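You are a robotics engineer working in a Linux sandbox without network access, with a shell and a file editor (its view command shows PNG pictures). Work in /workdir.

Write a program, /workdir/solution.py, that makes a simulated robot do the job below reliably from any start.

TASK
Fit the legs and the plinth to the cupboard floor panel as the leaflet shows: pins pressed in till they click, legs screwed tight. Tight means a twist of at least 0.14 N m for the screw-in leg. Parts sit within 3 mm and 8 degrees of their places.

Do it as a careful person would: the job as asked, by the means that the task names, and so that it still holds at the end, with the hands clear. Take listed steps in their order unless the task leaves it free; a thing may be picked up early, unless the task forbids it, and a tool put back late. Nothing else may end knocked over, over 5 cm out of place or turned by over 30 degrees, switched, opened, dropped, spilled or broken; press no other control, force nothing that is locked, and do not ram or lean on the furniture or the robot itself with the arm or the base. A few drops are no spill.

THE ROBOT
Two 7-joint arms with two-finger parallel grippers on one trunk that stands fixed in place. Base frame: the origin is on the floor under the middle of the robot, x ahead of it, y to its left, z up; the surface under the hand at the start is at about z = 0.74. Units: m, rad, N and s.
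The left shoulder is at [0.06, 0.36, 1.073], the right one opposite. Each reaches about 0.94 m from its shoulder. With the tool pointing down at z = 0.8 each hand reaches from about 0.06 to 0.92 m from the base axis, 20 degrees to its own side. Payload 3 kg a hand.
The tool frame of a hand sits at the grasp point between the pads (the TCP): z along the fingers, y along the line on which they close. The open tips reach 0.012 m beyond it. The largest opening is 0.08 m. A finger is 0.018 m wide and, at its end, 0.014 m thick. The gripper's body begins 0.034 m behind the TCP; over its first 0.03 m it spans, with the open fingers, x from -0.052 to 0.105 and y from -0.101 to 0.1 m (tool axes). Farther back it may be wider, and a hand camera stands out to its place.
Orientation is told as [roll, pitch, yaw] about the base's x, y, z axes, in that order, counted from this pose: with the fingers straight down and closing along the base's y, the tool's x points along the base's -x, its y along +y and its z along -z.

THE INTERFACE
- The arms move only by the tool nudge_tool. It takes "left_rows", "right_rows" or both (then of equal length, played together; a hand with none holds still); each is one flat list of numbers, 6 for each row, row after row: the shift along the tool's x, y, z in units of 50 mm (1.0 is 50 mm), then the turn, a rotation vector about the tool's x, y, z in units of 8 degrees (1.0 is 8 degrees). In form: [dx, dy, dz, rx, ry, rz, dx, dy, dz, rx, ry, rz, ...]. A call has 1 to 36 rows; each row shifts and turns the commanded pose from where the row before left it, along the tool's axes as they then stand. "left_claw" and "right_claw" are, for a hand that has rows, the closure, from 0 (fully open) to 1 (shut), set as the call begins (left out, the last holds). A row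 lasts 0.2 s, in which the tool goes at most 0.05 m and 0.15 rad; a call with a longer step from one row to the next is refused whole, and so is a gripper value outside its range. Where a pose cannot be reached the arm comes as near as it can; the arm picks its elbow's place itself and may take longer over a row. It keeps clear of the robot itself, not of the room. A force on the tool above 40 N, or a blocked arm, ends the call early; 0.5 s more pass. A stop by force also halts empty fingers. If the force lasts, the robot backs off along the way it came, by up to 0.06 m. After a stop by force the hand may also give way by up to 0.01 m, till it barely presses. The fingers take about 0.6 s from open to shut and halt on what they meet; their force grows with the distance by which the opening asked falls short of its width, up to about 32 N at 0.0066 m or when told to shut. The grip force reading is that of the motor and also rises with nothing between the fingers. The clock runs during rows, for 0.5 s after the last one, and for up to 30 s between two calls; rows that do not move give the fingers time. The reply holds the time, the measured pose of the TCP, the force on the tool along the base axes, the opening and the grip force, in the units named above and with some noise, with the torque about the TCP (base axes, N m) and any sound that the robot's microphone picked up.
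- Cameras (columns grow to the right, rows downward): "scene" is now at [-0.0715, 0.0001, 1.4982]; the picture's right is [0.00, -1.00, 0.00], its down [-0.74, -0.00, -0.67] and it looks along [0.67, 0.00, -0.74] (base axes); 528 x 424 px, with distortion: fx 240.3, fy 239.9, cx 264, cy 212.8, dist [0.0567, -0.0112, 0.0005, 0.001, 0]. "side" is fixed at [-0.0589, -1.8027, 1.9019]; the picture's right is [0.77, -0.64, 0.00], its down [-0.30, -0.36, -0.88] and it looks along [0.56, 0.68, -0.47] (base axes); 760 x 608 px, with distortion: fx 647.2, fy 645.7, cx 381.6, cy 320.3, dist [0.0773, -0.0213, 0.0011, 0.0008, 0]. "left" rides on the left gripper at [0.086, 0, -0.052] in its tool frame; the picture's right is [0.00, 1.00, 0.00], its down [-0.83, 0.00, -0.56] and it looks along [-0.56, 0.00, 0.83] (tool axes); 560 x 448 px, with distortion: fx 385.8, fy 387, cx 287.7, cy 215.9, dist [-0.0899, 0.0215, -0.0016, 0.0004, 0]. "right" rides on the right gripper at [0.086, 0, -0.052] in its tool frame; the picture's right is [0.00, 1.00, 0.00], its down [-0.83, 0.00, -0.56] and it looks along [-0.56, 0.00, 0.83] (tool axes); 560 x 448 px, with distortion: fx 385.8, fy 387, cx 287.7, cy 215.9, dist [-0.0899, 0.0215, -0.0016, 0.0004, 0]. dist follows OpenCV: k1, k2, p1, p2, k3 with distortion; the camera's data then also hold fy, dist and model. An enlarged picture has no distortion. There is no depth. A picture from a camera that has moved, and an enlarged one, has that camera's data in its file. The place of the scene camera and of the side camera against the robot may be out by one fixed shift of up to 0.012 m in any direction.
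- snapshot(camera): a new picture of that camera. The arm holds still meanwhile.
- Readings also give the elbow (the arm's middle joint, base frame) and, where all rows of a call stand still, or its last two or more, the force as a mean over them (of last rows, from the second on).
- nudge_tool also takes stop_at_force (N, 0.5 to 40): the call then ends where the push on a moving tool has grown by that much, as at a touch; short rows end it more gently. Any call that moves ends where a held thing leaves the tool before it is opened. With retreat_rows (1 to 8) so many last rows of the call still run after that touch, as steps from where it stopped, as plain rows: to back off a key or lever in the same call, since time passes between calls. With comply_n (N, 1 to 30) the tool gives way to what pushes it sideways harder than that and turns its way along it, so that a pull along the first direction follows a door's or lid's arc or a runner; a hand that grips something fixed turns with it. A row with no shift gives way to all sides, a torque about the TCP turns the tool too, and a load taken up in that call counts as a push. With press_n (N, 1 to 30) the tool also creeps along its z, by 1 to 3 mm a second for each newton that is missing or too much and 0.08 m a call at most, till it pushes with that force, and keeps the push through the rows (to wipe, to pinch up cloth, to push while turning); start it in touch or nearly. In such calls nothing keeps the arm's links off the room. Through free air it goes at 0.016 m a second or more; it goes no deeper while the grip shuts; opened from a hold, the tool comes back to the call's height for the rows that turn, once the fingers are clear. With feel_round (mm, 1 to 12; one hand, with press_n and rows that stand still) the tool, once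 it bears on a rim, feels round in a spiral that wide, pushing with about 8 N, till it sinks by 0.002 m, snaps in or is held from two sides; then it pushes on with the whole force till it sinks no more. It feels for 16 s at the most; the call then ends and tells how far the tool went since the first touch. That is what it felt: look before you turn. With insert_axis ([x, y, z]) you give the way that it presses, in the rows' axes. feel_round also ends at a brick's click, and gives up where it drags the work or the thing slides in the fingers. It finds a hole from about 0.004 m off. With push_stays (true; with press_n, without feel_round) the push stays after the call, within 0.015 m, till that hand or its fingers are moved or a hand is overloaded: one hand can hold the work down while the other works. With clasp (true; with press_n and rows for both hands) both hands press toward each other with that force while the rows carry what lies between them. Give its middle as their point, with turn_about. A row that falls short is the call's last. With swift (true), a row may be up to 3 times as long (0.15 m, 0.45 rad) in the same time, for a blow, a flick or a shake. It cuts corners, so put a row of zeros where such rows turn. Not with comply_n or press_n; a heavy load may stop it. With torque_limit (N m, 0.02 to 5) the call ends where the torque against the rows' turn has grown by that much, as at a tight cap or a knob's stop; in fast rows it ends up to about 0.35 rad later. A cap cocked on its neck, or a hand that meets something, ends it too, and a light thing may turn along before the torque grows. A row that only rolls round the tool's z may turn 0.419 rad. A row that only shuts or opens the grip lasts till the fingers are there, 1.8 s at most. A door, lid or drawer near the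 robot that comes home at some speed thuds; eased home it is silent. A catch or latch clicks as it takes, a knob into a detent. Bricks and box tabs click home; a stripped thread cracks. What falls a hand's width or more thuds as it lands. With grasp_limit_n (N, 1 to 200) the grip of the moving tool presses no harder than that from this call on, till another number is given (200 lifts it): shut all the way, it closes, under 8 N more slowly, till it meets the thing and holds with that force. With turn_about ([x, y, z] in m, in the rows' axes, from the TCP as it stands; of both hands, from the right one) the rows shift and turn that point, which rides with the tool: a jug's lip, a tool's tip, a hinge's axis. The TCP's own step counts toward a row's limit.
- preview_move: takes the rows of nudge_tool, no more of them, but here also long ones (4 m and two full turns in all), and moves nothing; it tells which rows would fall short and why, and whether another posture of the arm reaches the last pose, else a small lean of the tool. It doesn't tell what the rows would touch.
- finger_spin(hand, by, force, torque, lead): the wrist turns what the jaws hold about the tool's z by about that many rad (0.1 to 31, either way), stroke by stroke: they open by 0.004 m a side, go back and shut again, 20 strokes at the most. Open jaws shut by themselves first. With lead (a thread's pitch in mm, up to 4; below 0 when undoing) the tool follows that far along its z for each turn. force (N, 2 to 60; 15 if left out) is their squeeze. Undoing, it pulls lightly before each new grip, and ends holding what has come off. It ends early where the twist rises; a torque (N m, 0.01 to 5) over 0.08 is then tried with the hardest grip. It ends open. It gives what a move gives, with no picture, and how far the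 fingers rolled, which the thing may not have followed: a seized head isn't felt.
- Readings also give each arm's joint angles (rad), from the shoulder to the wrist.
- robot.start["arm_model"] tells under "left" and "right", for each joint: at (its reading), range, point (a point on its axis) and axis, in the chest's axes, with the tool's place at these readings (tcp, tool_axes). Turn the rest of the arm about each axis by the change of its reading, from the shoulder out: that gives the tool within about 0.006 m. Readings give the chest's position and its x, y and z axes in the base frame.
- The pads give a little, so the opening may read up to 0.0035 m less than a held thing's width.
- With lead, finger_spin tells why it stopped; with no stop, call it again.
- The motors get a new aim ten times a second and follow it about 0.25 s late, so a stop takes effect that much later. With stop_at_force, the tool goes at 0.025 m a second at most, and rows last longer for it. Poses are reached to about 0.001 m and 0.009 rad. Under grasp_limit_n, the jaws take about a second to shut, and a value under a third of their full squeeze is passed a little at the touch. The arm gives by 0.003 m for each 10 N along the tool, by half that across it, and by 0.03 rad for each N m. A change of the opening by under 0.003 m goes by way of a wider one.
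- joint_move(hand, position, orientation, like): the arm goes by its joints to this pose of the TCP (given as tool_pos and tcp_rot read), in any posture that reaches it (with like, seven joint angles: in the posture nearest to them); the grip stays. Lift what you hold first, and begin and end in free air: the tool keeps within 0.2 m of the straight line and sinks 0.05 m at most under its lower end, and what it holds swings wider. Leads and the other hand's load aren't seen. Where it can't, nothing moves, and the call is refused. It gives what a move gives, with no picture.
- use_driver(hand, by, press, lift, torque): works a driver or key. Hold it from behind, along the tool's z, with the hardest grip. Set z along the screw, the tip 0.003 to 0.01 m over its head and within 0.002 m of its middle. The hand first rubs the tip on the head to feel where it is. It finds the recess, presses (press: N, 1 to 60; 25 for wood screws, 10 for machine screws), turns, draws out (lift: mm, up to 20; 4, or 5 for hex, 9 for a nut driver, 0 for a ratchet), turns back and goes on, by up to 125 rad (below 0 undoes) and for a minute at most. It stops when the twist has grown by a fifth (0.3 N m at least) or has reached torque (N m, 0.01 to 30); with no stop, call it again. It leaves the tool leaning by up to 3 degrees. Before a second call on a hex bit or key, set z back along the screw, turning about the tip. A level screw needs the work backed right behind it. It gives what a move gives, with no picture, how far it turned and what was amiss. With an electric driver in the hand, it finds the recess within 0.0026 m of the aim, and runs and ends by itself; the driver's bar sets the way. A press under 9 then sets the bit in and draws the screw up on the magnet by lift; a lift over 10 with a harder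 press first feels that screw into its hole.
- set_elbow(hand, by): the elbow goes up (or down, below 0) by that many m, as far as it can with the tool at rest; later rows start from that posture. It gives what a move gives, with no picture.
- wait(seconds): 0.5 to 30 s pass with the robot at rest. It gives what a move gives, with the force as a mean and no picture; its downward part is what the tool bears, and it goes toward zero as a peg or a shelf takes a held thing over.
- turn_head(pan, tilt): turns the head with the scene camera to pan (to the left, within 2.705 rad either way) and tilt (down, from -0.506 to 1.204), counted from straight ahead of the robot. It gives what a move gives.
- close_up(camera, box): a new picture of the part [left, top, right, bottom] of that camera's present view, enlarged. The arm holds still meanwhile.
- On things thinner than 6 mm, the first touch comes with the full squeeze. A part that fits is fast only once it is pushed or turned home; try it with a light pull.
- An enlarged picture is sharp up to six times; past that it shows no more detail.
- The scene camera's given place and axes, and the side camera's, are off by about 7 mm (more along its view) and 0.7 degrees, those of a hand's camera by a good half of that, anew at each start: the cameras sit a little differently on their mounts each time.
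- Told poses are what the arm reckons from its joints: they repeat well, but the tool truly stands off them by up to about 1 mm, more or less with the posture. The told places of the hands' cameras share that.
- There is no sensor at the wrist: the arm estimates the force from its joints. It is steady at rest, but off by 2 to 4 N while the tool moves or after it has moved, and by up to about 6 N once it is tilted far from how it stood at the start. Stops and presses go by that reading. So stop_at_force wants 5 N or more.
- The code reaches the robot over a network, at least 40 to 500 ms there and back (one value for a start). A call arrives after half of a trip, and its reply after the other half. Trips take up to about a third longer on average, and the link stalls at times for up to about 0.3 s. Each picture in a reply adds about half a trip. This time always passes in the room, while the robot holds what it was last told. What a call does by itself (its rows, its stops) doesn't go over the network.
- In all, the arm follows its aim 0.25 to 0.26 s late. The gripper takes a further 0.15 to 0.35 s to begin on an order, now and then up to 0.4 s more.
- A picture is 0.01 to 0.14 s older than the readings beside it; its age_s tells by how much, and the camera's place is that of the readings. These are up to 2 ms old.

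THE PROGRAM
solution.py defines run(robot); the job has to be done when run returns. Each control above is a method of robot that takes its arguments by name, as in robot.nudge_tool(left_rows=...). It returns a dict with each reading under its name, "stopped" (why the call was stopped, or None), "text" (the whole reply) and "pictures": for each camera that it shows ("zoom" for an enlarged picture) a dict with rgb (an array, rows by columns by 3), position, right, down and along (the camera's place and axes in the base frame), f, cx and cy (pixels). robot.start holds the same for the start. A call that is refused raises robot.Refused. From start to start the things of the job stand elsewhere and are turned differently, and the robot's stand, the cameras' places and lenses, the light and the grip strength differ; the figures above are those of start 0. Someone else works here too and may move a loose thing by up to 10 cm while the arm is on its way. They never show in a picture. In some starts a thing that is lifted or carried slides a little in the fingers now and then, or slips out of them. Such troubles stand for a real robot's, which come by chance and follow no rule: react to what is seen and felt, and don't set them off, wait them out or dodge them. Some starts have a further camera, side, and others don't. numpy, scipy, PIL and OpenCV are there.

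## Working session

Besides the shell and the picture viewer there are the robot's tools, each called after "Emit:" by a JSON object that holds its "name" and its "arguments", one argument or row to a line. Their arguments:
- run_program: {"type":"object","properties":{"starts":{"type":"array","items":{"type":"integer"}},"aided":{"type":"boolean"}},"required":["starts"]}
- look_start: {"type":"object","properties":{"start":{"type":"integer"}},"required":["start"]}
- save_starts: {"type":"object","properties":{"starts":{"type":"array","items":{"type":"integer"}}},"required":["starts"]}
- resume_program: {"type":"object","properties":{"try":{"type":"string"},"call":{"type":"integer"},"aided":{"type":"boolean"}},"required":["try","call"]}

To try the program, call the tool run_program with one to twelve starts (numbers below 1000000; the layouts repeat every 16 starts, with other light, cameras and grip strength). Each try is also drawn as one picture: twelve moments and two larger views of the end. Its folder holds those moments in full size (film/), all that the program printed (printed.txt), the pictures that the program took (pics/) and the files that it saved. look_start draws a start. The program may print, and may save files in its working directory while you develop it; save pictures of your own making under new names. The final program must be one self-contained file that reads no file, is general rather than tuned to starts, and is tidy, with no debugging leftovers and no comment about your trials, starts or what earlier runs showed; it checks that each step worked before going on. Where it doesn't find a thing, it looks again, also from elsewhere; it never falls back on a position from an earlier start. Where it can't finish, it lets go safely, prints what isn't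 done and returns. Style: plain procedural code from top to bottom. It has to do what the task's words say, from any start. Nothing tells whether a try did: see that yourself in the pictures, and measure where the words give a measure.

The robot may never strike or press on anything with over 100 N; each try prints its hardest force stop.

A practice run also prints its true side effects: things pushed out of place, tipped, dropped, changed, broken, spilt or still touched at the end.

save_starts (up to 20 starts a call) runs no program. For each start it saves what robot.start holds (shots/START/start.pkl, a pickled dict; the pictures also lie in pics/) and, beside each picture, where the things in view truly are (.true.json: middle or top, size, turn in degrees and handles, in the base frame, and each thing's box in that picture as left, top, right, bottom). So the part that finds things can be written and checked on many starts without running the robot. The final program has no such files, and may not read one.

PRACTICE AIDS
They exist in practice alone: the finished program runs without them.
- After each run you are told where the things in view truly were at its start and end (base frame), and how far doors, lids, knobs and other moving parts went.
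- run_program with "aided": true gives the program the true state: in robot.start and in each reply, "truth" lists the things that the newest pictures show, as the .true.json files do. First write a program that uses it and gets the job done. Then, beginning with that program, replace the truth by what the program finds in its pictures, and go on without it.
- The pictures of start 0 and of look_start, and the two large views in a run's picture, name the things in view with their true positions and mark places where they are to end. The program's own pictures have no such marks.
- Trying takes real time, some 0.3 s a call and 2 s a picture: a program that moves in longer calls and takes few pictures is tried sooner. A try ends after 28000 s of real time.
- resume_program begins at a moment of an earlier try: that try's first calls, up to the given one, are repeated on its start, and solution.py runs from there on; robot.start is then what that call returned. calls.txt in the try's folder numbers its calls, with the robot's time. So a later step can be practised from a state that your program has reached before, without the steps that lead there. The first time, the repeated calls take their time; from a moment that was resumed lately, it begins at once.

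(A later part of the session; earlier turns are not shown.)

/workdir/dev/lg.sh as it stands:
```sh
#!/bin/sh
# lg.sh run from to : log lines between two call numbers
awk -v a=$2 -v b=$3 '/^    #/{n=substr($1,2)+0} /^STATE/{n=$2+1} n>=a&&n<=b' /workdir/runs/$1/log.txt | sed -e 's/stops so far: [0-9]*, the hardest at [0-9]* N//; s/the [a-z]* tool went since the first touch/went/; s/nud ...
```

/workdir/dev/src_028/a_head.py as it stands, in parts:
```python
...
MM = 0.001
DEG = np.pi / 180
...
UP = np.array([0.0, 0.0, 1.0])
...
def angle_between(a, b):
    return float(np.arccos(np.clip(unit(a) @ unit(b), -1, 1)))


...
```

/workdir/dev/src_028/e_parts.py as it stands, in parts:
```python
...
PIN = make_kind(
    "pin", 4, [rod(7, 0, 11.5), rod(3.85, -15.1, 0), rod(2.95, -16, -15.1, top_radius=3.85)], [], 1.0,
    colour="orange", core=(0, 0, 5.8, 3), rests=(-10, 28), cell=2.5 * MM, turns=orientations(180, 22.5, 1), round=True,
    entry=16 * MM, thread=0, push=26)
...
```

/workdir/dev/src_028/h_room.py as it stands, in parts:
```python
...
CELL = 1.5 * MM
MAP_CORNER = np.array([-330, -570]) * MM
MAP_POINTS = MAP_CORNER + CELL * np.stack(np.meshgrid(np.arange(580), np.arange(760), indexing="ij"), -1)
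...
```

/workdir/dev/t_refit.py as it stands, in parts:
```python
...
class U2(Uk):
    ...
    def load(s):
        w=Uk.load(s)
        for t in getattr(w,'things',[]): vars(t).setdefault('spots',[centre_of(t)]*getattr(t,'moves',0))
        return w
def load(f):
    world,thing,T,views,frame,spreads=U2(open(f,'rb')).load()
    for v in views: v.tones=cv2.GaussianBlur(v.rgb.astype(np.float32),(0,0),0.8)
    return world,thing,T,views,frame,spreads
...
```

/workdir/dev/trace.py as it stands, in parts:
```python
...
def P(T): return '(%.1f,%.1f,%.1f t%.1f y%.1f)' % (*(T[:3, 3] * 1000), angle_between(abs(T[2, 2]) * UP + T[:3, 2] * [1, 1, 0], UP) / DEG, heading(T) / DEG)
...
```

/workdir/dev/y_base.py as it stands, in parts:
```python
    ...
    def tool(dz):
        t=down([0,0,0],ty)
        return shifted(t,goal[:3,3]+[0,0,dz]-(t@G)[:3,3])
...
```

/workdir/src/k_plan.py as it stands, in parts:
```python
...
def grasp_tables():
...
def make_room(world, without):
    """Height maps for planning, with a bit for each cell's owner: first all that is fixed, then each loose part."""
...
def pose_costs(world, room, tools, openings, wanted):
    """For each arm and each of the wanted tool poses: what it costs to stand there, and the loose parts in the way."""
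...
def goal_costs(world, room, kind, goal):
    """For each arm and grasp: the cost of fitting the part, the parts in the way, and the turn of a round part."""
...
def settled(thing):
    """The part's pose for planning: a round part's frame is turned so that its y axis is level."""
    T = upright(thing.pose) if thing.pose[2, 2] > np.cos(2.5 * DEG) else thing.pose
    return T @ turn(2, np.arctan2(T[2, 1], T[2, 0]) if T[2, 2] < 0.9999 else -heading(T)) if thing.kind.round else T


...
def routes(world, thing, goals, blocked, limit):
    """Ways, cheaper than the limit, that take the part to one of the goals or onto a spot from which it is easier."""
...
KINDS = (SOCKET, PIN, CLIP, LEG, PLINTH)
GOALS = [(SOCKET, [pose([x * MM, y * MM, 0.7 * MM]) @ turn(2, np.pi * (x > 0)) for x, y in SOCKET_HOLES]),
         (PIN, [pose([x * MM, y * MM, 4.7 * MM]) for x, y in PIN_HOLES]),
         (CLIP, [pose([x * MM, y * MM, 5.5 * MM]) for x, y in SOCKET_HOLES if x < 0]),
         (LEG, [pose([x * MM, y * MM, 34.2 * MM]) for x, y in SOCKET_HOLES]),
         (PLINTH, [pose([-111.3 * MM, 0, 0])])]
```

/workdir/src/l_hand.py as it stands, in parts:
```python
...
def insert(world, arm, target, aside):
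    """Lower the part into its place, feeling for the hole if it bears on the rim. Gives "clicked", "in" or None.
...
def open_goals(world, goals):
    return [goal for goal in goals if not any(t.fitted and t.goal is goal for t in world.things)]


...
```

View /workdir/runs/029_start64/film.png

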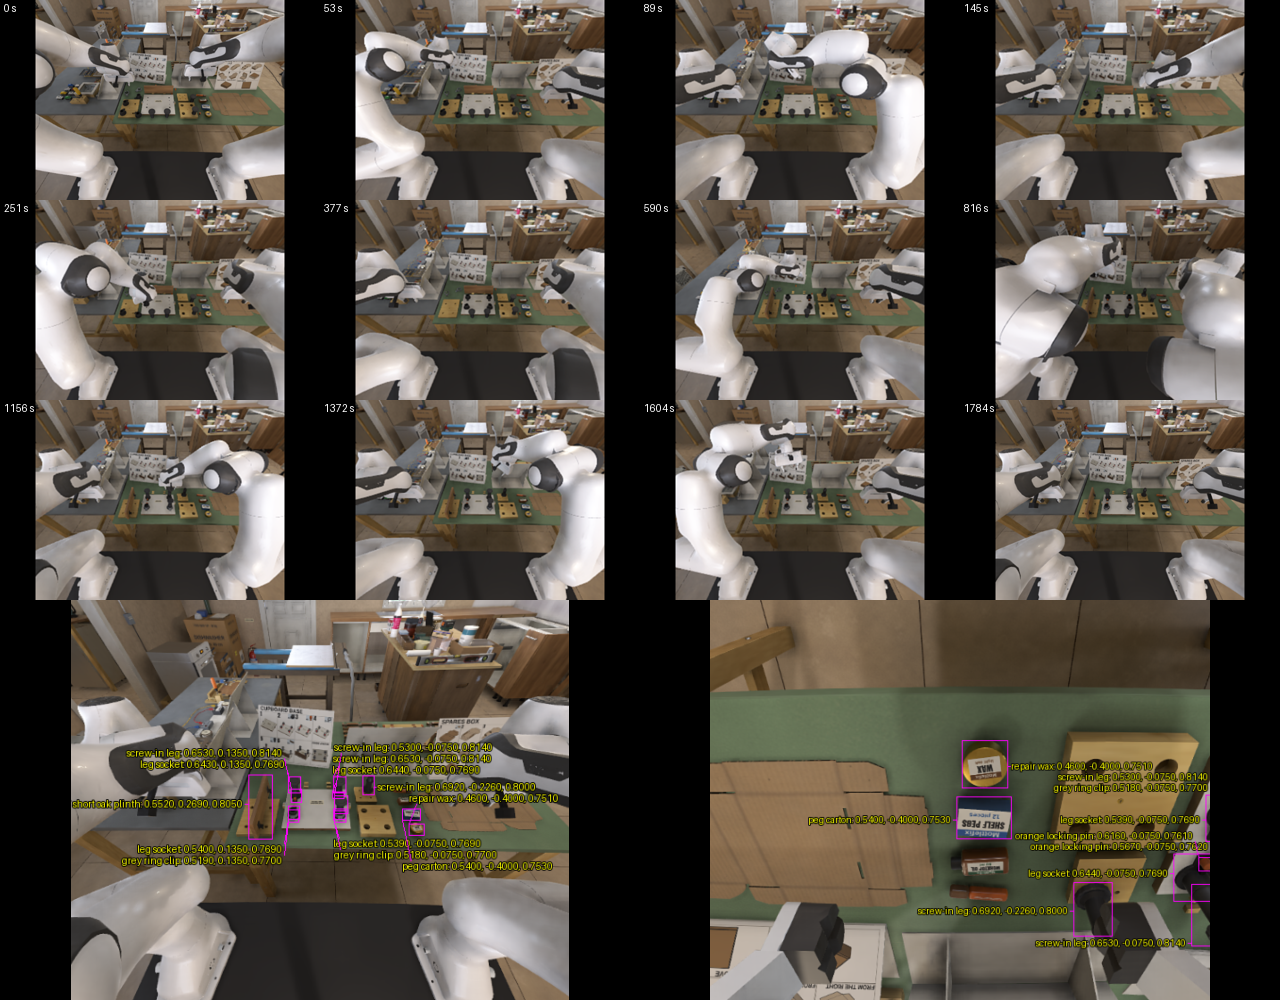

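```bash
cd /workdir/dev; export OMP_NUM_THREADS=1 OPENBLAS_NUM_THREADS=1; ls ../runs/029_start64/dbg/state* | tail -5;  cat > /tmp/q.py <<'E'
import sys; sys.path.insert(0,'/workdir/dev'); a=sys.argv[1:]; sys.argv=sys.argv[:1]
import t_refit; from t_refit import *
w=U2(open('/workdir/runs/%s.pkl'%a[0],'rb')).load(); w.grasps=grasp_tables()
kind={k.name:k for k in KINDS}[a[1]]
print([(t.kind.name,P(t.pose)) for t in w.things if not t.fitted],'ghosts',len(w.ghosts))
thing=[t for t in w.things if t.kind is kind and not t.fitted][0]
G=w.grasps[kind.name]; room=make_room(w,thing); start=settled(thing); print(start)
picks,inw=pose_costs(w,room,start@G.approach,G.opening,G.cost<np.inf)
for r in range(len(G.cost)//36):
    s=slice(r*36,r*36+36)
    if (picks[:,s]<np.inf).any(): print(r,P(G.tool[r*36]),np.round(G.tool[r*36][:3,2],2),'w%.0f'%(G.width[r*36]*1000),'cost',G.cost[s].min(),'passes',G.passes[r*36],'picks',picks[:,s].min(axis=1))
for n in ('hands_apart','meeting_pose'):
    def wr(n):
        f=getattr(t_refit,n)
        def g(*x):
            r=f(*x)
            if n=='meeting_pose' or r: print('  ',n,None if r is None else r if n!='meeting_pose' else P(r))
            return r
        setattr(t_refit,n,g)
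    wr(n)
goals=open_goals(w,[g for k,g in GOALS if k is kind][0])
for g in goals: print('goal',P(g),goal_costs(w,room,kind,g).cost.min(axis=1))
print(len(routes(w,thing,goals,(),np.inf)))
E
s=$(ls ../runs/029_start64/dbg/state* | tail -3 | head -1); python /tmp/q.py 029_start64/dbg/$(basename $s .pkl) leg
```

```text
../runs/029_start64/dbg/state413.pkl
../runs/029_start64/dbg/state446.pkl
../runs/029_start64/dbg/state471.pkl
../runs/029_start64/dbg/state527.pkl
../runs/029_start64/dbg/state582.pkl
[('plinth', '(-39.8,240.3,-1.3 t0.1 y-89.9)'), ('leg', '(100.9,-255.5,63.0 t0.3 y171.3)')] ghosts 0
[[-1.  -0.  -0.   0.1]
 [-0.   1.  -0.  -0.3]
 [ 0.  -0.  -1.   0.1]
 [ 0.   0.   0.   1. ]]
goal (-61.5,105.0,34.2 t0.0 y0.0) [0.  0.7]
0
```

```bash
cd /workdir; dev/lg.sh 029_start65 318 348 230; echo ......; grep -n "STOCK\|ROUTE none\|FORGET" runs/029_start65/log.txt | cut -c1-520 | tail -n +2; ls runs/029_start65/dbg | grep "^3[34]"
```

```text
#318 724s l rows=2 claw=0.7 (-40.8,269.2,87.9 t19.7 y-179.8) F [0.6 0.6 1. ] o24.0 
#319 726s l rows=6 (-24.9,269.2,130.6 t19.7 y-179.8) F [-0.4 -0.5 0.5] o24.0 
 refit plinth grade 0.91 (-40.4,261.2,-1.2 t0.1 y-89.9) moved [-0.4 0.5 0. -0. -0.1 0.1]
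STATE 320
ROUTE pin (204.3,17.7,-1.7 t1.2 y-6.8) right c5.4 tool (200.7,16.3,15.5 t23.0 y20.0) mis22 w13 -> (24.5,105.0,4.7 t0.0 y-10.0) real 1003 cpu 133
#321 730s l rows=12 (-291.4,441.0,291.9 t0.1 y179.7) F [ 0.2 -0.1 0.8] o24.0 
#322 738s r rows=32 claw=0.74 (184.6,10.7,127.1 t22.9 y20.1) F [ 1.1 -0.2 0.8] o20.9 
 refit pin grade 0.89 (203.9,17.7,-1.8 t0.0 y0.0) moved [-0.5 0. -0.1 0. 0. 0. ]
#324 742s r rows=6 saf=12 (183.6,10.1,57.0 t22.9 y20.1) F [ 1.1 -0.1 0.1] o20.9 
 refit pin grade 0.89 (204.1,17.5,-2.2 t0.1 y-2.0) moved [ 0.3 -0.2 -0.4 -0.1 0. -2. ]
#326 743s r rows=2 (184.5,11.2,57.0 t23.0 y17.8) F [1. 0.2 0. ] o20.9 
#327 744s r rows=2 (183.9,10.9,56.3 t23.0 y17.8) F [ 0.8 -0.1 0.1] o20.9 
#328 746s r rows=4 saf=9 (197.0,14.9,22.4 t23.0 y17.8) F [ 0.8 -0.3 0.8] o20.9 
#329 748s r rows=2 saf=9 (200.0,16.0,15.0 t23.0 y17.8) F [ 1.7 -0.7 0.8] o20.9 
#330 749s r rows=1 claw=1.0 (200.0,15.9,14.9 t23.0 y17.8) F [ 1.8 -0.1 1.5] o12.5 
#331 751s r rows=4 saf=16 (200.6,15.8,46.7 t23.0 y17.8) F [ 1. -0.8 0. ] o12.5 
#332 753s r rows=4 (200.2,16.1,76.8 t23.0 y17.8) F [ 0.9 -0.8 0.7] o0.0 stopped in row 4 (right hand): the held thing left the tool; the commanded pose is now the measured one 
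SETBACK a pin has slipped out of the right hand
#333 754s r wait seconds=0.5 (200.2,16.1,76.8 t23.0 y17.8) F [ 0.7 -0.7 0.9] o0.0 
#334 755s r wait seconds=0.5 (200.2,16.1,76.8 t23.0 y17.8) F [ 0.4 -1. 0.7] o0.0 
FORGET pin (204.4,17.5,59.7 t0.1 y-2.1)
#335 757s r rows=6 (183.2,11.1,118.1 t23.0 y17.8) F [ 1.3 -0.1 0.3] o0.0 
#336 764s r rows=32 (-289.7,-400.5,292.3 t0.2 y180.0) F [ 1.1 -1.4 0. ] o0.0 
#337 769s l rows=17 claw=0.0 (158.0,98.1,174.0 t5.8 y120.0) F [-0.3 -0.3 -0.3] o80.1 
#339 772s l rows=9 claw=0.0 (122.8,64.0,174.4 t6.1 y150.0) F [-0.9 1.1 -0.5] o80.1 
#341 777s l rows=17 (-291.9,440.4,291.7 t0.2 y179.8) F [-0.9 -0.6 1.2] o80.1 
#342 781s r rows=17 claw=0.0 (157.0,-61.4,175.4 t6.1 y-119.8) F [1.3 0.3 1. ] o79.6 
STOCK True pi(179.9,9.9,-10.9 t89.3 y106.4)0.88
STATE 343
ROUTE pin (179.9,9.9,-10.9 t89.3 y106.4) right c13.1 tool (169.6,7.1,-1.4 t15.7 y-164.4) mis74 w13 PARK -> (80.0,-40.0,7.9 t89.3 y135.6) real 1048 cpu 140
#344 791s r rows=12 claw=0.74 (157.9,3.6,112.2 t15.9 y-164.4) F [ 0.8 -0.5 0.4] o20.9 
 refit pin grade 0.95 (180.4,9.9,-11.2 t89.5 y-164.4) moved [ 0.5 -0. -0.3 -0.1 0.2 -0. ]
#346 795s r rows=6 saf=12 (159.2,3.1,41.8 t15.5 y-164.4) F [ 1.2 -0.5 1.4] o20.9 
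 refit pin grade 0.27 (180.9,10.0,-11.7 t90.0 y13.8) moved [ 0.4 0.1 -0.5 -0.1 0.5 0.4]
FORGET pin (180.4,9.9,-11.2 t89.5 y-164.4)
SETBACK a pin isn't where it was
#348 796s r wait seconds=0.5 (159.1,3.1,41.8 t15.5 y-164.4) F [ 0.8 -0.3 1.8] o20.9 
......
426:FORGET pin (204.4,17.5,59.7 t0.1 y-2.1)
433:STOCK True pi(179.9,9.9,-10.9 t89.3 y106.4)0.88
440:FORGET pin (180.4,9.9,-11.2 t89.5 y-164.4)
449:STOCK True pi(239.9,25.8,-10.7 t88.3 y-80.2)0.89
451:ROUTE none [('pin', '(239.9,25.8,-10.7 t88.3 y-80.2)')]
487:STOCK False le(-182.6,-168.8,4.0 t0.2 y28.4)0.85 le(97.4,-339.4,4.0 t0.2 y30.4)0.77 le(-163.1,-2.6,3.8 t0.3 y-19.1)0.73 le(-41.5,-304.8,9.2 t0.2 y-163.8)0.65 cl(225.4,318.5,-17.4 t0.4 y-3.2)0.86 cl(95.6,199.0,-17.1 t0.4 y-51.2)0.78 pi(239.9,25.8,-10.6 t89.2 y-76.6)0.86
489:ROUTE none [('pin', '(239.9,25.8,-10.6 t89.2 y-76.6)')]
523:STOCK False le(-182.3,-169.2,3.9 t0.3 y163.8)0.74 le(-163.5,-2.8,4.0 t0.7 y34.2)0.70 le(-41.5,-305.0,9.2 t0.1 y62.1)0.69 le(97.3,-339.5,3.9 t0.4 y-111.7)0.66 cl(95.5,199.2,-17.4 t0.3 y-51.4)0.85 cl(225.3,318.6,-17.3 t0.4 y-3.3)0.85 pi(239.9,26.0,-10.4 t88.3 y-121.0)0.82
525:ROUTE none [('pin', '(239.9,26.0,-10.4 t88.3 y-121.0)')]
558:STOCK False le(96.9,-339.6,4.3 t0.8 y8.0)0.84 le(-182.1,-168.4,4.0 t0.4 y44.8)0.72 le(-163.1,-2.5,4.2 t0.4 y23.5)0.71 le(-41.3,-304.9,9.4 t0.2 y124.6)0.66 cl(95.6,198.9,-17.1 t0.1 y-51.4)0.88 cl(225.3,318.6,-17.2 t0.2 y-3.3)0.86 pi(239.8,26.3,-10.0 t89.3 y103.9)0.83
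345_pin0.jpg
347_pin1.jpg
347_refit.pkl
```

```bash
cd /workdir/dev; export OMP_NUM_THREADS=1 OPENBLAS_NUM_THREADS=1; cat > /tmp/q2.py <<'E'
import sys; sys.path.insert(0,'/workdir/dev'); a=sys.argv[1:]; sys.argv=sys.argv[:1]
import t_refit; from t_refit import *
GR=grasp_tables()
for name,G in GR.items():
    if name=='plinth': continue
    print(name,len(G.cost)//36,' '.join('%d/w%.0f%s%s'%(round(angle_between(-G.tool[r*36][:3,2],UP)/DEG),G.width[r*36]*1000,'p'*int(G.passes[r*36]),'' if (G.cost[r*36:r*36+36]<np.inf).all() else '(%d)'%(G.cost[r*36:r*36+36]<np.inf).sum()) for r in range(len(G.cost)//36)))
E
python /tmp/q2.py; python t_far.py 029_start64/dbg/state471 leg right | cut -c1-200 | head -40;  ls ../runs/029_start65/dbg/state* | tail -4
```

```text
socket 45 0/w38(22) 0/w38 15/w38(24) 15/w38 15/w38(24) 15/w38 23/w38(26) 23/w38 23/w38(26) 23/w38 30/w38(26) 30/w38 30/w38(26) 30/w38 38/w38(26) 38/w38(30) 38/w38(26) 38/w38(30) 45/w38(26) 45/w38(30) 45/w38(26) 45/w38(30) 60/w38(28) 60/w38(30) 60/w38(28) 60/w38(30) 75/w38(26) 75/w38(28) 75/w38(26) 75/w38(28) 90/w38(25) 90/w38(27) 90/w38(25) 90/w38(27) 120/w56p(10) 150/w56p(18) 180/w56p(22) 150/w56p(18) 120/w56p(10) 105/w56p(11) 90/w56p(11) 75/w56p(9) 75/w56(9) 90/w56(11) 105/w56(11)
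pin 164 0/w14 0/w14 0/w14 0/w14 15/w14 15/w14 15/w14 15/w14 15/w14 15/w14 15/w14 15/w14 23/w14 23/w14 23/w14 23/w14 23/w14 23/w14 23/w14 23/w14 30/w14 30/w14 30/w14 30/w14 30/w14 30/w14 30/w14 30/w14 38/w14 38/w14 38/w14 38/w14 38/w14 38/w14 38/w14 38/w14 45/w14 45/w14 45/w14 45/w14 45/w14 45/w14 45/w14 45/w14 60/w14 60/w14 60/w14 60/w14 60/w14 60/w14 60/w14 60/w14 75/w14 75/w14 75/w14 75/w14 75/w14 75/w14 75/w14 75/w14 90/w14 90/w14 90/w14 90/w14 90/w14 90/w14 90/w14 90/w14 105/w14 105/w14 105/w14 105/w14 120/w14 120/w14 120/w14 120/w14 135/w14 135/w14 135/w14 135/w14 150/w14 150/w14 150/w14 150/w14 165/w14 165/w14 165/w14 165/w14 180/w14 180/w14 180/w14 180/w14 165/w14 165/w14 165/w14 165/w14 150/w14 150/w14 150/w14 150/w14 135/w14 135/w14 135/w14 135/w14 120/w14 120/w14 120/w14 120/w14 105/w14 105/w14 105/w14 105/w14 90/w8 90/w8 90/w8p 90/w8p 135/w8p 150/w8p 150/w8p 165/w8p 165/w8p 180/w8p 180/w8p 165/w8p 165/w8p 150/w8p 150/w8p 135/w8p 105/w14 105/w14 90/w14 90/w14 75/w14 75/w14 75/w14 75/w14 90/w14 90/w14 105/w14 105/w14 105/w14 105/w14 90/w14 90/w14 75/w14 75/w14 75/w14 75/w14 90/w14 90/w14 105/w14 105/w14 105/w14 105/w14 90/w14 90/w14 75/w14 75/w14 75/w14 75/w14 90/w14 90/w14 105/w14 105/w14
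clip 99 0/w47(18) 0/w47(18) 0/w47(18) 15/w47(18) 15/w47(20) 15/w47(20) 15/w47(18) 15/w47(20) 15/w47(20) 23/w47(19) 23/w47(20) 23/w47(20) 23/w47(19) 23/w47(20) 23/w47(20) 30/w47(19) 30/w47(19) 30/w47(20) 30/w47(19) 30/w47(19) 30/w47(20) 38/w47(18) 38/w47(19) 38/w47(19) 38/w47(18) 38/w47(19) 38/w47(19) 45/w47(17) 45/w47(18) 45/w47(18) 45/w47(17) 45/w47(18) 45/w47(18) 0/w18(2) 0/w18(2) 0/w18(2) 15/w18(2) 15/w18(2) 15/w18(2) 15/w18(2) 15/w18(2) 15/w18(2) 23/w18(2) 23/w18(2) 23/w18(2) 23/w18(2) 23/w18(2) 23/w18(2) 30/w18(1) 30/w18(1) 30/w18(1) 30/w18(1) 30/w18(1) 30/w18(1) 38/w18(1) 38/w18(1) 38/w18(1) 38/w18(1) 38/w18(1) 38/w18(1) 45/w18(1) 45/w18(1) 45/w18(1) 45/w18(1) 45/w18(1) 45/w18(1) 0/w69(2) 0/w69(2) 0/w69(2) 15/w69(4) 15/w69(4) 15/w69(4) 15/w69(4) 15/w69(4) 15/w69(4) 23/w69(4) 23/w69(4) 23/w69(4) 23/w69(4) 23/w69(4) 23/w69(4) 30/w69(4) 30/w69(4) 30/w69(4) 30/w69(4) 30/w69(4) 30/w69(4) 38/w69(4) 38/w69(4) 38/w69(4) 38/w69(4) 38/w69(4) 38/w69(4) 45/w69(4) 45/w69(4) 45/w69(5) 45/w69(4) 45/w69(4) 45/w69(5)
leg 40 0/w55 0/w55 15/w55 15/w55 15/w55 15/w55 23/w55 23/w55 23/w55 23/w55 30/w55 30/w55 30/w55 30/w55 38/w55 38/w55 38/w55 38/w55 45/w55 45/w55 45/w55 45/w55 60/w55 60/w55 60/w55 60/w55 75/w55 75/w55 75/w55 75/w55 90/w55 90/w55 90/w55 90/w55 105/w32p 90/w32p 75/w32p 75/w32 90/w32 105/w32
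bench (591.9,29.6,758.8 t0.1 y0.0)
plinth (-39.8,240.3,-1.3 t0.1 y-89.9); leg (100.9,-255.5,63.0 t0.3 y171.3); 
left lean 75 az -18 head -17 w32 ease 0.32 clear -40 inf [] inf [] [ 0.83  1.22 -0.07  1.04 -2.19  0.57 -0.65]
left lean 75 az -68 head 113 w32 ease 0.31 clear 6 inf [] 1.0 [] [ 0.61  1.23  0.17  1.03  2.14  0.54 -2.52]
left lean 75 az -8 head -7 w32 ease 0.28 clear -58 inf [] inf [] [ 0.85  1.26 -0.05  1.   -1.95  0.72 -0.81]
left lean 75 az -78 head 103 w32 ease 0.28 clear 10 inf [] 0.0 [] [ 0.6   1.26  0.13  1.    1.89  0.68 -2.34]
left lean 75 az -28 head -27 w32 ease 0.26 clear 2 inf [] inf [] [ 0.84  1.23 -0.14  1.01 -2.48  0.43 -0.4 ]
left lean 75 az 2 head 2 w32 ease 0.16 clear -59 inf [] inf [] [ 0.88  1.33 -0.03  0.88 -1.73  0.88 -0.95]
left lean 75 az -58 head 123 w32 ease 0.14 clear 20 inf [] 0.0 [] [ 0.3   1.47  0.91  0.87  2.17  0.15 -3.19]
right lean 75 az 62 head 61 w32 ease 0.84 clear 104 inf [] 0.0 [] [-0.12  0.77  0.12  1.93  1.84  1.08  0.42]
right lean 75 az -38 head -37 w32 ease 0.82 clear 33 inf [] 0.0 [] [ 0.38  0.76  0.06  1.95 -1.93  1.16 -0.44]
right lean 75 az -48 head -47 w32 ease 0.80 clear 10 inf [] 0.0 [] [ 0.41  0.81  0.06  1.85 -1.72  1.25 -0.5 ]
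right lean 75 az 72 head -109 w32 ease 0.79 clear 100 inf [] 0.0 [] [-0.15  0.82  0.12  1.84  1.62  1.15 -2.64]
right lean 75 az -58 head -57 w32 ease 0.74 clear -14 inf [] inf [] [ 0.44  0.87  0.06  1.74 -1.53  1.34 -0.56]
right lean 75 az 82 head -99 w32 ease 0.73 clear 97 inf [] 0.0 [] [-0.17  0.88  0.12  1.73  1.42  1.25 -2.57]
right lean 75 az 52 head -128 w32 ease 0.67 clear 107 inf [] 0.0 [] [-0.09  0.73  0.12  2.    2.08  1.02 -2.81]
right lean 75 az -68 head -67 w32 ease 0.67 clear -34 inf [] inf [] [ 0.45  0.94  0.07  1.59 -1.37  1.45 -0.61]
right lean 75 az -28 head -27 w32 ease 0.59 clear 69 inf [] 0.0 [] [ 0.33  0.72  0.07  2.02 -2.15  1.1  -0.37]
right lean 75 az -78 head -77 w32 ease 0.58 clear -39 inf [] inf [] [ 0.46  1.03  0.07  1.43 -1.23  1.58 -0.65]
right lean 75 az 42 head -138 w32 ease 0.41 clear 120 inf [] 0.0 [] [-0.04  0.7   0.11  2.06  2.33  0.98 -2.91]
right lean 75 az -18 head -17 w32 ease 0.35 clear 91 inf [] 0.0 [] [ 0.28  0.7   0.07  2.07 -2.39  1.05 -0.3 ]
right lean 75 az 32 head -148 w32 ease 0.15 clear 116 inf [] 0.0 [] [ 0.01  0.68  0.1   2.09  2.59  0.96 -3.  ]
right lean 75 az -8 head -7 w32 ease 0.10 clear 99 inf [] 0.0 [] [ 0.22  0.68  0.08  2.11 -2.64  1.01 -0.22]
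(99.9,-257.3,41.5 t74.9 y61.4) w32 ease 0.84 depth 26.9 at [  -2.2 -552.4   67.8] tool [ -55.2   46.3 -305. ]
(99.3,-254.4,41.5 t74.8 y-36.9) w32 ease 0.82 depth 79.6 at [ -61.9 -130.2   22.3] tool [ -72.    -0.  -191.2]
(99.9,-257.3,41.5 t74.9 y-118.6) w32 ease 0.80 depth 43.4 at [  50.9 -395.4  -30.2] tool [ 107.   -21.  -121.3]
(99.5,-254.1,41.5 t74.8 y-46.8) w32 ease 0.80 depth 79.8 at [ -37.7 -103.9   22.1] tool [ -72.     0.  -191.3]
(100.2,-257.4,41.5 t74.9 y-108.7) w32 ease 0.79 depth 61.7 at [  29.2 -562.3   55.5] tool [  67.7  -24.6 -305. ]
(100.2,-257.4,41.5 t74.9 y71.3) w32 ease 0.79 depth 56.2 at [  50.9 -565.8   67.5] tool [ -55.2   46.3 -305. ]
(99.7,-253.9,41.5 t74.9 y-56.7) w32 ease 0.74 depth 86.7 at [  50.7 -116.5   13.2] tool [ -64.3  -32.3 -130. ]
(100.5,-257.5,41.5 t74.9 y-98.7) w32 ease 0.73 depth 78.1 at [  83.6 -570.1   55.3] tool [  67.7  -24.6 -305. ]
(100.5,-257.5,41.5 t74.9 y81.3) w32 ease 0.73 depth 78.9 at [  59.  -567.9   51.2] tool [ -72.    0. -305.]
(99.6,-257.1,41.5 t74.8 y-128.5) w32 ease 0.67 depth 42.8 at [  47.7 -289.4  -43.6] tool [ 97.2  21.  -33. ]
(99.6,-257.1,41.5 t74.8 y51.5) w32 ease 0.67 depth 1.0 at [  15.3 -393.5   12.2] tool [ -70.1   16.6 -146.2]
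(100.0,-253.8,41.5 t74.9 y-66.6) w32 ease 0.67 depth 96.0 at [  45.  -120.4    5.9] tool [ -72.   -0. -130.]
(99.1,-254.7,41.5 t74.7 y-27.1) w32 ease 0.59 depth 72.5 at [  74.6 -124.5   29.4] tool [ -33. -104.  -76.]
(100.4,-253.7,41.5 t74.9 y-76.5) w32 ease 0.58 depth 94.4 at [  85.6 -109.7    7.5] tool [ -70.1  -16.6 -130. ]
(99.4,-256.8,41.5 t74.8 y-138.3) w32 ease 0.41 depth 52.2 at [  46.4 -287.7  -53. ] tool [107.   12.6 -33. ]
(98.9,-255.0,41.5 t74.7 y-17.3) w32 ease 0.35 depth 70.4 at [  52.3 -131.    29.5] tool [ -33. -104.  -76.]
(99.1,-256.6,41.5 t74.7 y-148.2) w32 ease 0.15 depth 52.2 at [  46.1 -284.9  -53. ] tool [107.    4.2 -33. ]
../runs/029_start65/dbg/state343.pkl
../runs/029_start65/dbg/state357.pkl
../runs/029_start65/dbg/state414.pkl
../runs/029_start65/dbg/state470.pkl
```

```bash
cd /workdir/dev; export OMP_NUM_THREADS=1 OPENBLAS_NUM_THREADS=1; python - <<'E'
import sys; sys.path.insert(0,'/workdir/dev'); sys.argv=sys.argv[:1]
from t_refit import *
w=U2(open('/workdir/runs/029_start65/dbg/state357.pkl','rb')).load()
for t in w.things:
    if t.kind is PIN and not t.fitted: print(np.array2string(t.pose,precision=3))
x=MAP_POINTS[:,0,0]
for y in range(-100,360,50): h=w.ground[:,int((y*MM-MAP_CORNER[1])/CELL)]; print(y,'%.0f'%(x[(h>-17*MM)&(x>0.2)][0]*1000),end='; ')
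E
python t_far.py 029_start65/dbg/state357 pin right | cut -c1-200 | head -48; cat ../src/c_arm.py | sed -n 1,146p
```

```text
[[ 0.071 -0.226 -0.972  0.24 ]
 [-0.41   0.881 -0.235  0.026]
 [ 0.909  0.415 -0.03  -0.011]
 [ 0.     0.     0.     1.   ]]
-100 273; -50 318; 0 319; 50 321; 100 322; 150 324; 200 327; 250 328; 300 330; 350 348; bench (641.8,-20.9,758.3 t0.1 y-0.1)
plinth (-40.4,261.2,-1.2 t0.1 y-89.9); leg (-182.4,-169.0,4.0 t0.2 y-14.1); leg (99.3,-341.1,5.6 t0.6 y119.9); leg (-160.4,-2.1,5.5 t0.5 y-90.1); leg (-41.3,-305.2,9.2 t0.2 y72.9); clip (95.5,199.2,-1
left lean 50 az -33 head -146 w14 ease 0.03 clear -19 inf [] inf [] [0.29 1.52 0.31 0.77 0.09 0.03 0.5 ]
left lean 43 az -26 head 30 w14 ease 0.03 clear 0 inf [] 1.0 [] [ 0.37  1.49  0.09  0.75 -0.08  0.17 -2.36]
left lean 57 az -39 head -142 w14 ease -0.04 clear -36 inf [] inf [] [ 0.15  1.65  0.71  0.73 -0.05 -0.03  0.31]
left lean 54 az -12 head 41 w14 ease -0.06 clear -47 inf [] inf [] [ 0.46  1.55 -0.26  0.66 -0.74  0.04 -1.39]
left lean 50 az -5 head 33 w14 ease -0.06 clear -27 inf [] inf [] [ 0.42  1.51 -0.09  0.66 -0.92  0.24 -1.48]
left lean 74 az -2 head 72 w14 ease -0.09 clear -21 inf [] inf [] [ 0.46  1.52 -0.06  0.63 -2.12  0.46 -0.05]
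left lean 72 az 2 head 65 w14 ease -0.10 clear -27 inf [] inf [] [ 0.46  1.52 -0.05  0.62 -1.96  0.48 -0.36]
left lean 56 az -1 head 38 w14 ease -0.11 clear -30 inf [] inf [] [ 0.43  1.52 -0.08  0.61 -1.3   0.29 -1.13]
left lean 37 az -16 head 25 w14 ease -0.11 clear 16 inf [] 0.0 [] [ 0.39  1.52  0.05  0.61 -0.29  0.38 -2.2 ]
left lean 70 az 5 head 54 w14 ease -0.12 clear -33 inf [] inf [] [ 0.47  1.54 -0.04  0.6  -1.83  0.52 -0.65]
left lean 64 az 3 head 45 w14 ease -0.12 clear -29 inf [] inf [] [ 0.44  1.53 -0.06  0.6  -1.63  0.4  -0.83]
left lean 65 az -42 head -140 w14 ease -0.12 clear 16 inf ['plinth'] 0.0 [] [ 0.18  1.65  0.86  0.6   0.94  0.06 -0.69]
left lean 59 az -19 head 47 w14 ease -0.13 clear -60 inf [] inf [] [ 0.54  1.68 -0.33  0.59  0.25 -0.12 -2.13]
left lean 74 az -44 head -138 w14 ease -0.13 clear 20 inf ['plinth', 'clip'] 0.0 [] [ 0.27  1.56  0.39  0.59  1.85  0.34 -1.04]
left lean 54 az 6 head 27 w14 ease -0.15 clear -26 inf [] inf [] [ 0.44  1.54 -0.03  0.57 -1.21  0.44 -1.38]
left lean 62 az 8 head 31 w14 ease -0.15 clear -33 inf [] inf [] [ 0.46  1.55 -0.03  0.57 -1.5   0.5  -1.11]
right lean 50 az 32 head 174 w14 ease 0.02 clear -8 inf [] 1.0 [] [0.32 1.54 0.27 0.74 0.06 0.03 0.05]
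right lean 48 az 23 head -177 w14 ease 0.01 clear -17 inf [] 6.0 [] [ 0.41  1.52  0.    0.73 -0.11  0.06  0.35]
right lean 54 az 14 head 14 w14 ease -0.02 clear -33 inf [] inf [] [ 0.53  1.57 -0.37  0.7  -0.36 -0.01 -2.32]
right lean 54 az 40 head 166 w14 ease -0.03 clear 6 inf [] 0.0 [] [ 0.28  1.56  0.45  0.69  0.48  0.06 -0.41]
right lean 47 az 14 head 14 w14 ease -0.03 clear -4 inf [] inf [] [ 0.44  1.52 -0.1   0.69 -0.47  0.15 -2.47]
right lean 54 az 21 head 1 w14 ease -0.06 clear -43 inf [] inf [] [ 0.47  1.6  -0.15  0.66  0.04 -0.06 -2.78]
right lean 56 az 28 head -11 w14 ease -0.09 clear -52 inf [] inf [] [ 0.31  1.63  0.25  0.65 -0.24 -0.09 -2.78]
right lean 59 az 35 head 160 w14 ease -0.11 clear -58 inf [] inf ['leg'] [ 0.19  1.71  0.67  0.62 -0.36 -0.08  0.16]
right lean 48 az 4 head 24 w14 ease -0.11 clear -2 inf [] inf [] [ 0.44  1.53 -0.08  0.61 -0.79  0.3  -2.3 ]
right lean 74 az -2 head 72 w14 ease -0.13 clear -31 inf [] inf [] [ 0.47  1.55 -0.05  0.59 -2.    0.51 -1.61]
right lean 59 az 46 head 160 w14 ease -0.14 clear 29 inf [] 0.0 [] [ 0.36  1.56  0.26  0.58  1.18  0.24 -0.78]
right lean 72 az 2 head 65 w14 ease -0.15 clear -40 inf [] inf [] [ 0.46  1.55 -0.07  0.57 -2.    0.42 -1.45]
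right lean 73 az 47 head 145 w14 ease -0.15 clear 14 inf [] 0.0 [] [ 0.34  1.55  0.19  0.57  1.92  0.43 -1.17]
right lean 56 az -1 head 38 w14 ease -0.15 clear -19 inf [] inf [] [ 0.44  1.55 -0.08  0.57 -1.24  0.35 -2.  ]
right lean 62 az 14 head 14 w14 ease -0.15 clear -66 inf [] inf ['leg', 'leg'] [ 0.65  1.76 -0.78  0.58  0.34 -0.1  -2.55]
right lean 66 az -2 head 56 w14 ease -0.16 clear -32 inf [] inf [] [ 0.46  1.55 -0.07  0.56 -1.68  0.42 -1.75]
(224.7,19.3,-3.5 t50.0 y174.2) w14 ease 0.02 depth 46.0 at [130.6  -5.3 -62.8] tool [107. -21. -33.]
(224.7,19.3,-3.5 t50.0 y-5.8) w14 ease 0.02 depth 17.5 at [209.9 -87.1 -34.3] tool [-24. 104. -33.]
(224.4,20.6,-3.2 t47.5 y-176.6) w14 ease 0.01 depth 44.5 at [132.5 -13.5 -61.3] tool [107. -21. -33.]
(224.4,20.6,-3.2 t47.5 y3.4) w14 ease 0.01 depth 5.2 at [232.    0.4 -22. ] tool [-9.  24.5 12. ]
(225.7,19.9,-4.5 t50.0 y174.2) w14 ease -0.02 depth 47.0 at [131.6  -4.7 -63.8] tool [107. -21. -33.]
(225.4,21.1,-4.2 t47.5 y-176.6) w14 ease -0.02 depth 45.5 at [133.5 -13.  -62.3] tool [107. -21. -33.]
(225.7,19.9,-4.5 t50.0 y-5.8) w14 ease -0.02 depth 18.5 at [210.8 -86.4 -35.3] tool [-24. 104. -33.]
(225.4,21.1,-4.2 t47.5 y3.4) w14 ease -0.02 depth 6.2 at [233.    0.8 -23. ] tool [-9.  24.5 12. ]
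(223.2,21.8,-4.1 t53.7 y13.6) w14 ease -0.02 depth 6.0 at [153.3  30.6 -22.8] tool [-54. -25. -42.]
(223.2,21.8,-4.1 t53.7 y-166.4) w14 ease -0.02 depth 54.0 at [140.7 -19.7 -70.8] tool [107. -21. -33.]
(225.0,18.1,-4.1 t53.8 y166.4) w14 ease -0.03 depth 46.1 at [128.6   3.  -62.9] tool [107. -21. -33.]
(225.0,18.1,-4.1 t53.8 y-13.6) w14 ease -0.03 depth 35.0 at [209.1 -81.7 -51.8] tool [-24. 104. -33.]
(224.0,22.0,-3.1 t46.7 y13.6) w14 ease -0.03 depth 1.0 at [229.   12.5 -17.8] tool [-9.  10.4 12. ]
(224.0,22.0,-3.1 t46.7 y-166.4) w14 ease -0.03 depth 41.5 at [134.3 -21.3 -58.3] tool [107. -21. -33.]
# ---------------------------------------------------------------- the arms: reach, paths and calls

DOWNWARD = turn(1, np.pi)


def told_tool(reply, hand):
    axes = Rotation.from_euler("xyz", reply[hand + "_tcp_rot"]).as_matrix() @ DOWNWARD[:3, :3]
    return pose(reply[hand + "_tool_pos"], axes)


def told_camera(picture):
    u, _, vt = np.linalg.svd(np.c_[picture["right"], picture["down"], picture["along"]])
    return pose(picture["position"], u @ vt)


def make_arm(robot, hand):
    start, model = robot.start, robot.start["arm_model"][hand]
    chest = pose(start["chest position"], np.array(start["chest axes"]).T)
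    tool = told_tool(start, hand)
    return Record(robot=robot, hand=hand, tool=tool, aim=tool, joints=np.array(start[hand + "_joint angles"]),
                  opening=start[hand + "_opening"], force=np.zeros(3), held=None, grip=None, width=0, resting=False,
                  lens=inverse(tool) @ told_camera(start["pictures"][hand]), picture=start["pictures"][hand],
                  mount=np.eye(4), bench=np.eye(4), white=np.zeros(3),
                  at=np.array(model["at"]), limits=np.array(model["range"]),
                  points=carry(chest, model["point"]), axes=unit(np.array(model["axis"]) @ chest[:3, :3].T),
                  tool_at=chest @ pose(model["tcp"], np.array(model["tool_axes"]).T))


def forward(arm, joints):
    """For many sets of joint angles: the tool's poses, and each joint's place and axis."""
    n = len(joints)
    R, p = np.tile(np.eye(3), (n, 1, 1)), np.zeros((n, 3))
    places, axes = np.zeros((n, 7, 3)), np.zeros((n, 7, 3))
    for i in range(7):
        places[:, i], axes[:, i] = R @ arm.points[i] + p, R @ arm.axes[i]
        K = np.cross(np.eye(3), arm.axes[i])
        angle = (joints[:, i] - arm.at[i])[:, None, None]
        R = R @ (np.eye(3) + np.sin(angle) * K + (1 - np.cos(angle)) * (K @ K))
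        p = places[:, i] - R @ arm.points[i]
    tools = np.tile(np.eye(4), (n, 1, 1))
    tools[:, :3, :3], tools[:, :3, 3] = R @ arm.tool_at[:3, :3], R @ arm.tool_at[:3, 3] + p
    return tools, places, axes


def lean_and_yaw(tools):
    """Split orientations into a yaw of the downward tool and the lean (a rotation vector) that follows it."""
    z = tools[..., :3, 2]
    lean = unit(np.cross(-UP, z)) * np.arccos(np.clip(-z[..., 2:], -1, 1))
    x = Rotation.from_rotvec(-lean).apply(np.array(tools[..., :3, 0]))
    return lean, np.arctan2(-x[..., 1], -x[..., 0])


def bearing(arm, tools):
    """The direction from the shoulder to the wrist."""
    wrist = tools[..., :3, 3] - 0.2 * tools[..., :3, 2] - arm.points[0]
    return np.arctan2(wrist[..., 1], wrist[..., 0])


def solve_joints(arm, tools):
    """Joint angles (elbow up, wrist not flipped) for many tool poses, and how easy each is: below 0 it is too hard."""
    low, high = arm.limits.T
    swing = bearing(arm, tools) - bearing(arm, arm.tool_at)
    roll = lean_and_yaw(tools)[1] - lean_and_yaw(arm.tool_at)[1] - swing
    joints = np.tile(arm.at, (len(tools), 1))
    joints[:, 0] += np.sign(arm.axes[0, 2]) * swing
    middle = (low[6] + high[6]) / 2
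    joints[:, 6] = middle + wrapped(joints[:, 6] + np.sign(arm.axes[6, 2]) * roll - middle)
    give = np.array([1, 1, 0.25, 1, 1, 1, 1])
    for _ in range(22):
        now, places, axes = forward(arm, joints)
        error = np.c_[tools[:, :3, 3] - now[:, :3, 3],
                      0.3 * Rotation.from_matrix(tools[:, :3, :3] @ now[:, :3, :3].transpose(0, 2, 1)).as_rotvec()]
        J = np.concatenate([np.cross(axes, now[:, None, :3, 3] - places), 0.3 * axes], axis=2) * give[:, None]
        change = give * (J @ np.linalg.solve(J.transpose(0, 2, 1) @ J + 2e-4 * np.eye(6), error[..., None]))[..., 0]
        joints = joints + change / np.maximum(abs(change).max(axis=1, keepdims=True) / 0.4, 1)
        joints[:, 3] = np.clip(joints[:, 3], 0.55, high[3] + 0.2)
    ease = np.minimum(joints - low, high - joints).min(axis=1) - 0.12
    ease = np.min([ease, joints[:, 3] - 0.72, joints[:, 5]], axis=0)
    return joints, np.where(np.linalg.norm(error, axis=1) < 1 * MM, ease, -1.0)


def reach_path(arm, stops, step=0.045):
    """Tool poses from the present aim through the stops, resting at each and rolling as the wrist's range allows."""
    tools = np.array([arm.aim] + list(stops))
    leans, yaws = lean_and_yaw(tools)
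    rolls = np.r_[arm.joints[6], solve_joints(arm, tools[1:])[0][:, 6]] * np.sign(arm.axes[6, 2])
    path = []
    for i in range(len(stops)):
        yaw = wrapped(yaws[i + 1] - yaws[i])
        if abs(yaw) > 0.5:
            expected = rolls[i + 1] - rolls[i] + bearing(arm, tools[i + 1]) - bearing(arm, tools[i])
            yaw = expected + wrapped(yaw - expected)
        shift, lean = tools[i + 1, :3, 3] - tools[i, :3, 3], leans[i + 1] - leans[i]
        count = int(max(np.linalg.norm(shift) / step, (abs(yaw) + np.linalg.norm(lean)) / 0.14)) + 1
        for s in np.arange(1, count + 1) / count:
            path.append(step_pose(np.r_[tools[i, :3, 3] + s * shift, leans[i] + s * lean])
                        @ turn(2, yaws[i] + s * yaw) @ DOWNWARD)
        if i + 1 < len(stops) and count > 1:
            path.append(path[-1])
    return path


def as_rows(start, path):
    steps = [pose_step(inverse(a) @ b) for a, b in zip([start] + path, path)]
    return [float(x) for d in steps for x in np.r_[d[:3] / 0.05, d[3:] / (8 * DEG)]]


def note_tool(arm, tool):
    arm.tool = tool
    if arm.held:
        arm.held.pose = inverse(arm.bench) @ tool @ arm.grip


def take_readings(arm, reply):
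    note_tool(arm, told_tool(reply, arm.hand))
    arm.joints, arm.force = np.array(reply[arm.hand + "_joint angles"]), np.array(reply[arm.hand + "_wrist_force"])
    arm.opening = reply[arm.hand + "_opening"]
    return reply


def pose_gap(a, b):
    """The distance and the angle between two poses."""
    d = pose_step(inverse(a) @ b)
    return np.linalg.norm(d[:3]), np.linalg.norm(d[3:])


def follow(arm, path, claw=None, **options):
    """Send the tool along a path (told base frame) and keep track of the pose that the robot is left aiming at."""
    if claw is not None:
        options[arm.hand + "_claw"] = float(np.clip(claw, 0, 1))
    for k in range(0, len(path), 36):
        part = path[k:k + 36]
        reply = take_readings(arm, arm.robot.nudge_tool(**{arm.hand + "_rows": as_rows(arm.aim, part)}, **options))
        if "now the measured one" in reply["text"] or "out of reach" in reply["text"]:
            arm.aim = arm.tool
        elif reply["stopped"]:
            way = unit(part[-1][:3, 3] - arm.aim[:3, 3])
            nearest = min([arm.aim] + part, key=lambda T: pose_gap(T, arm.tool)[0])
            arm.aim = shifted(nearest, way * (way @ (arm.tool[:3, 3] - nearest[:3, 3])))
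        else:
            arm.aim = part[-1]
            continue
        break
    return reply
```

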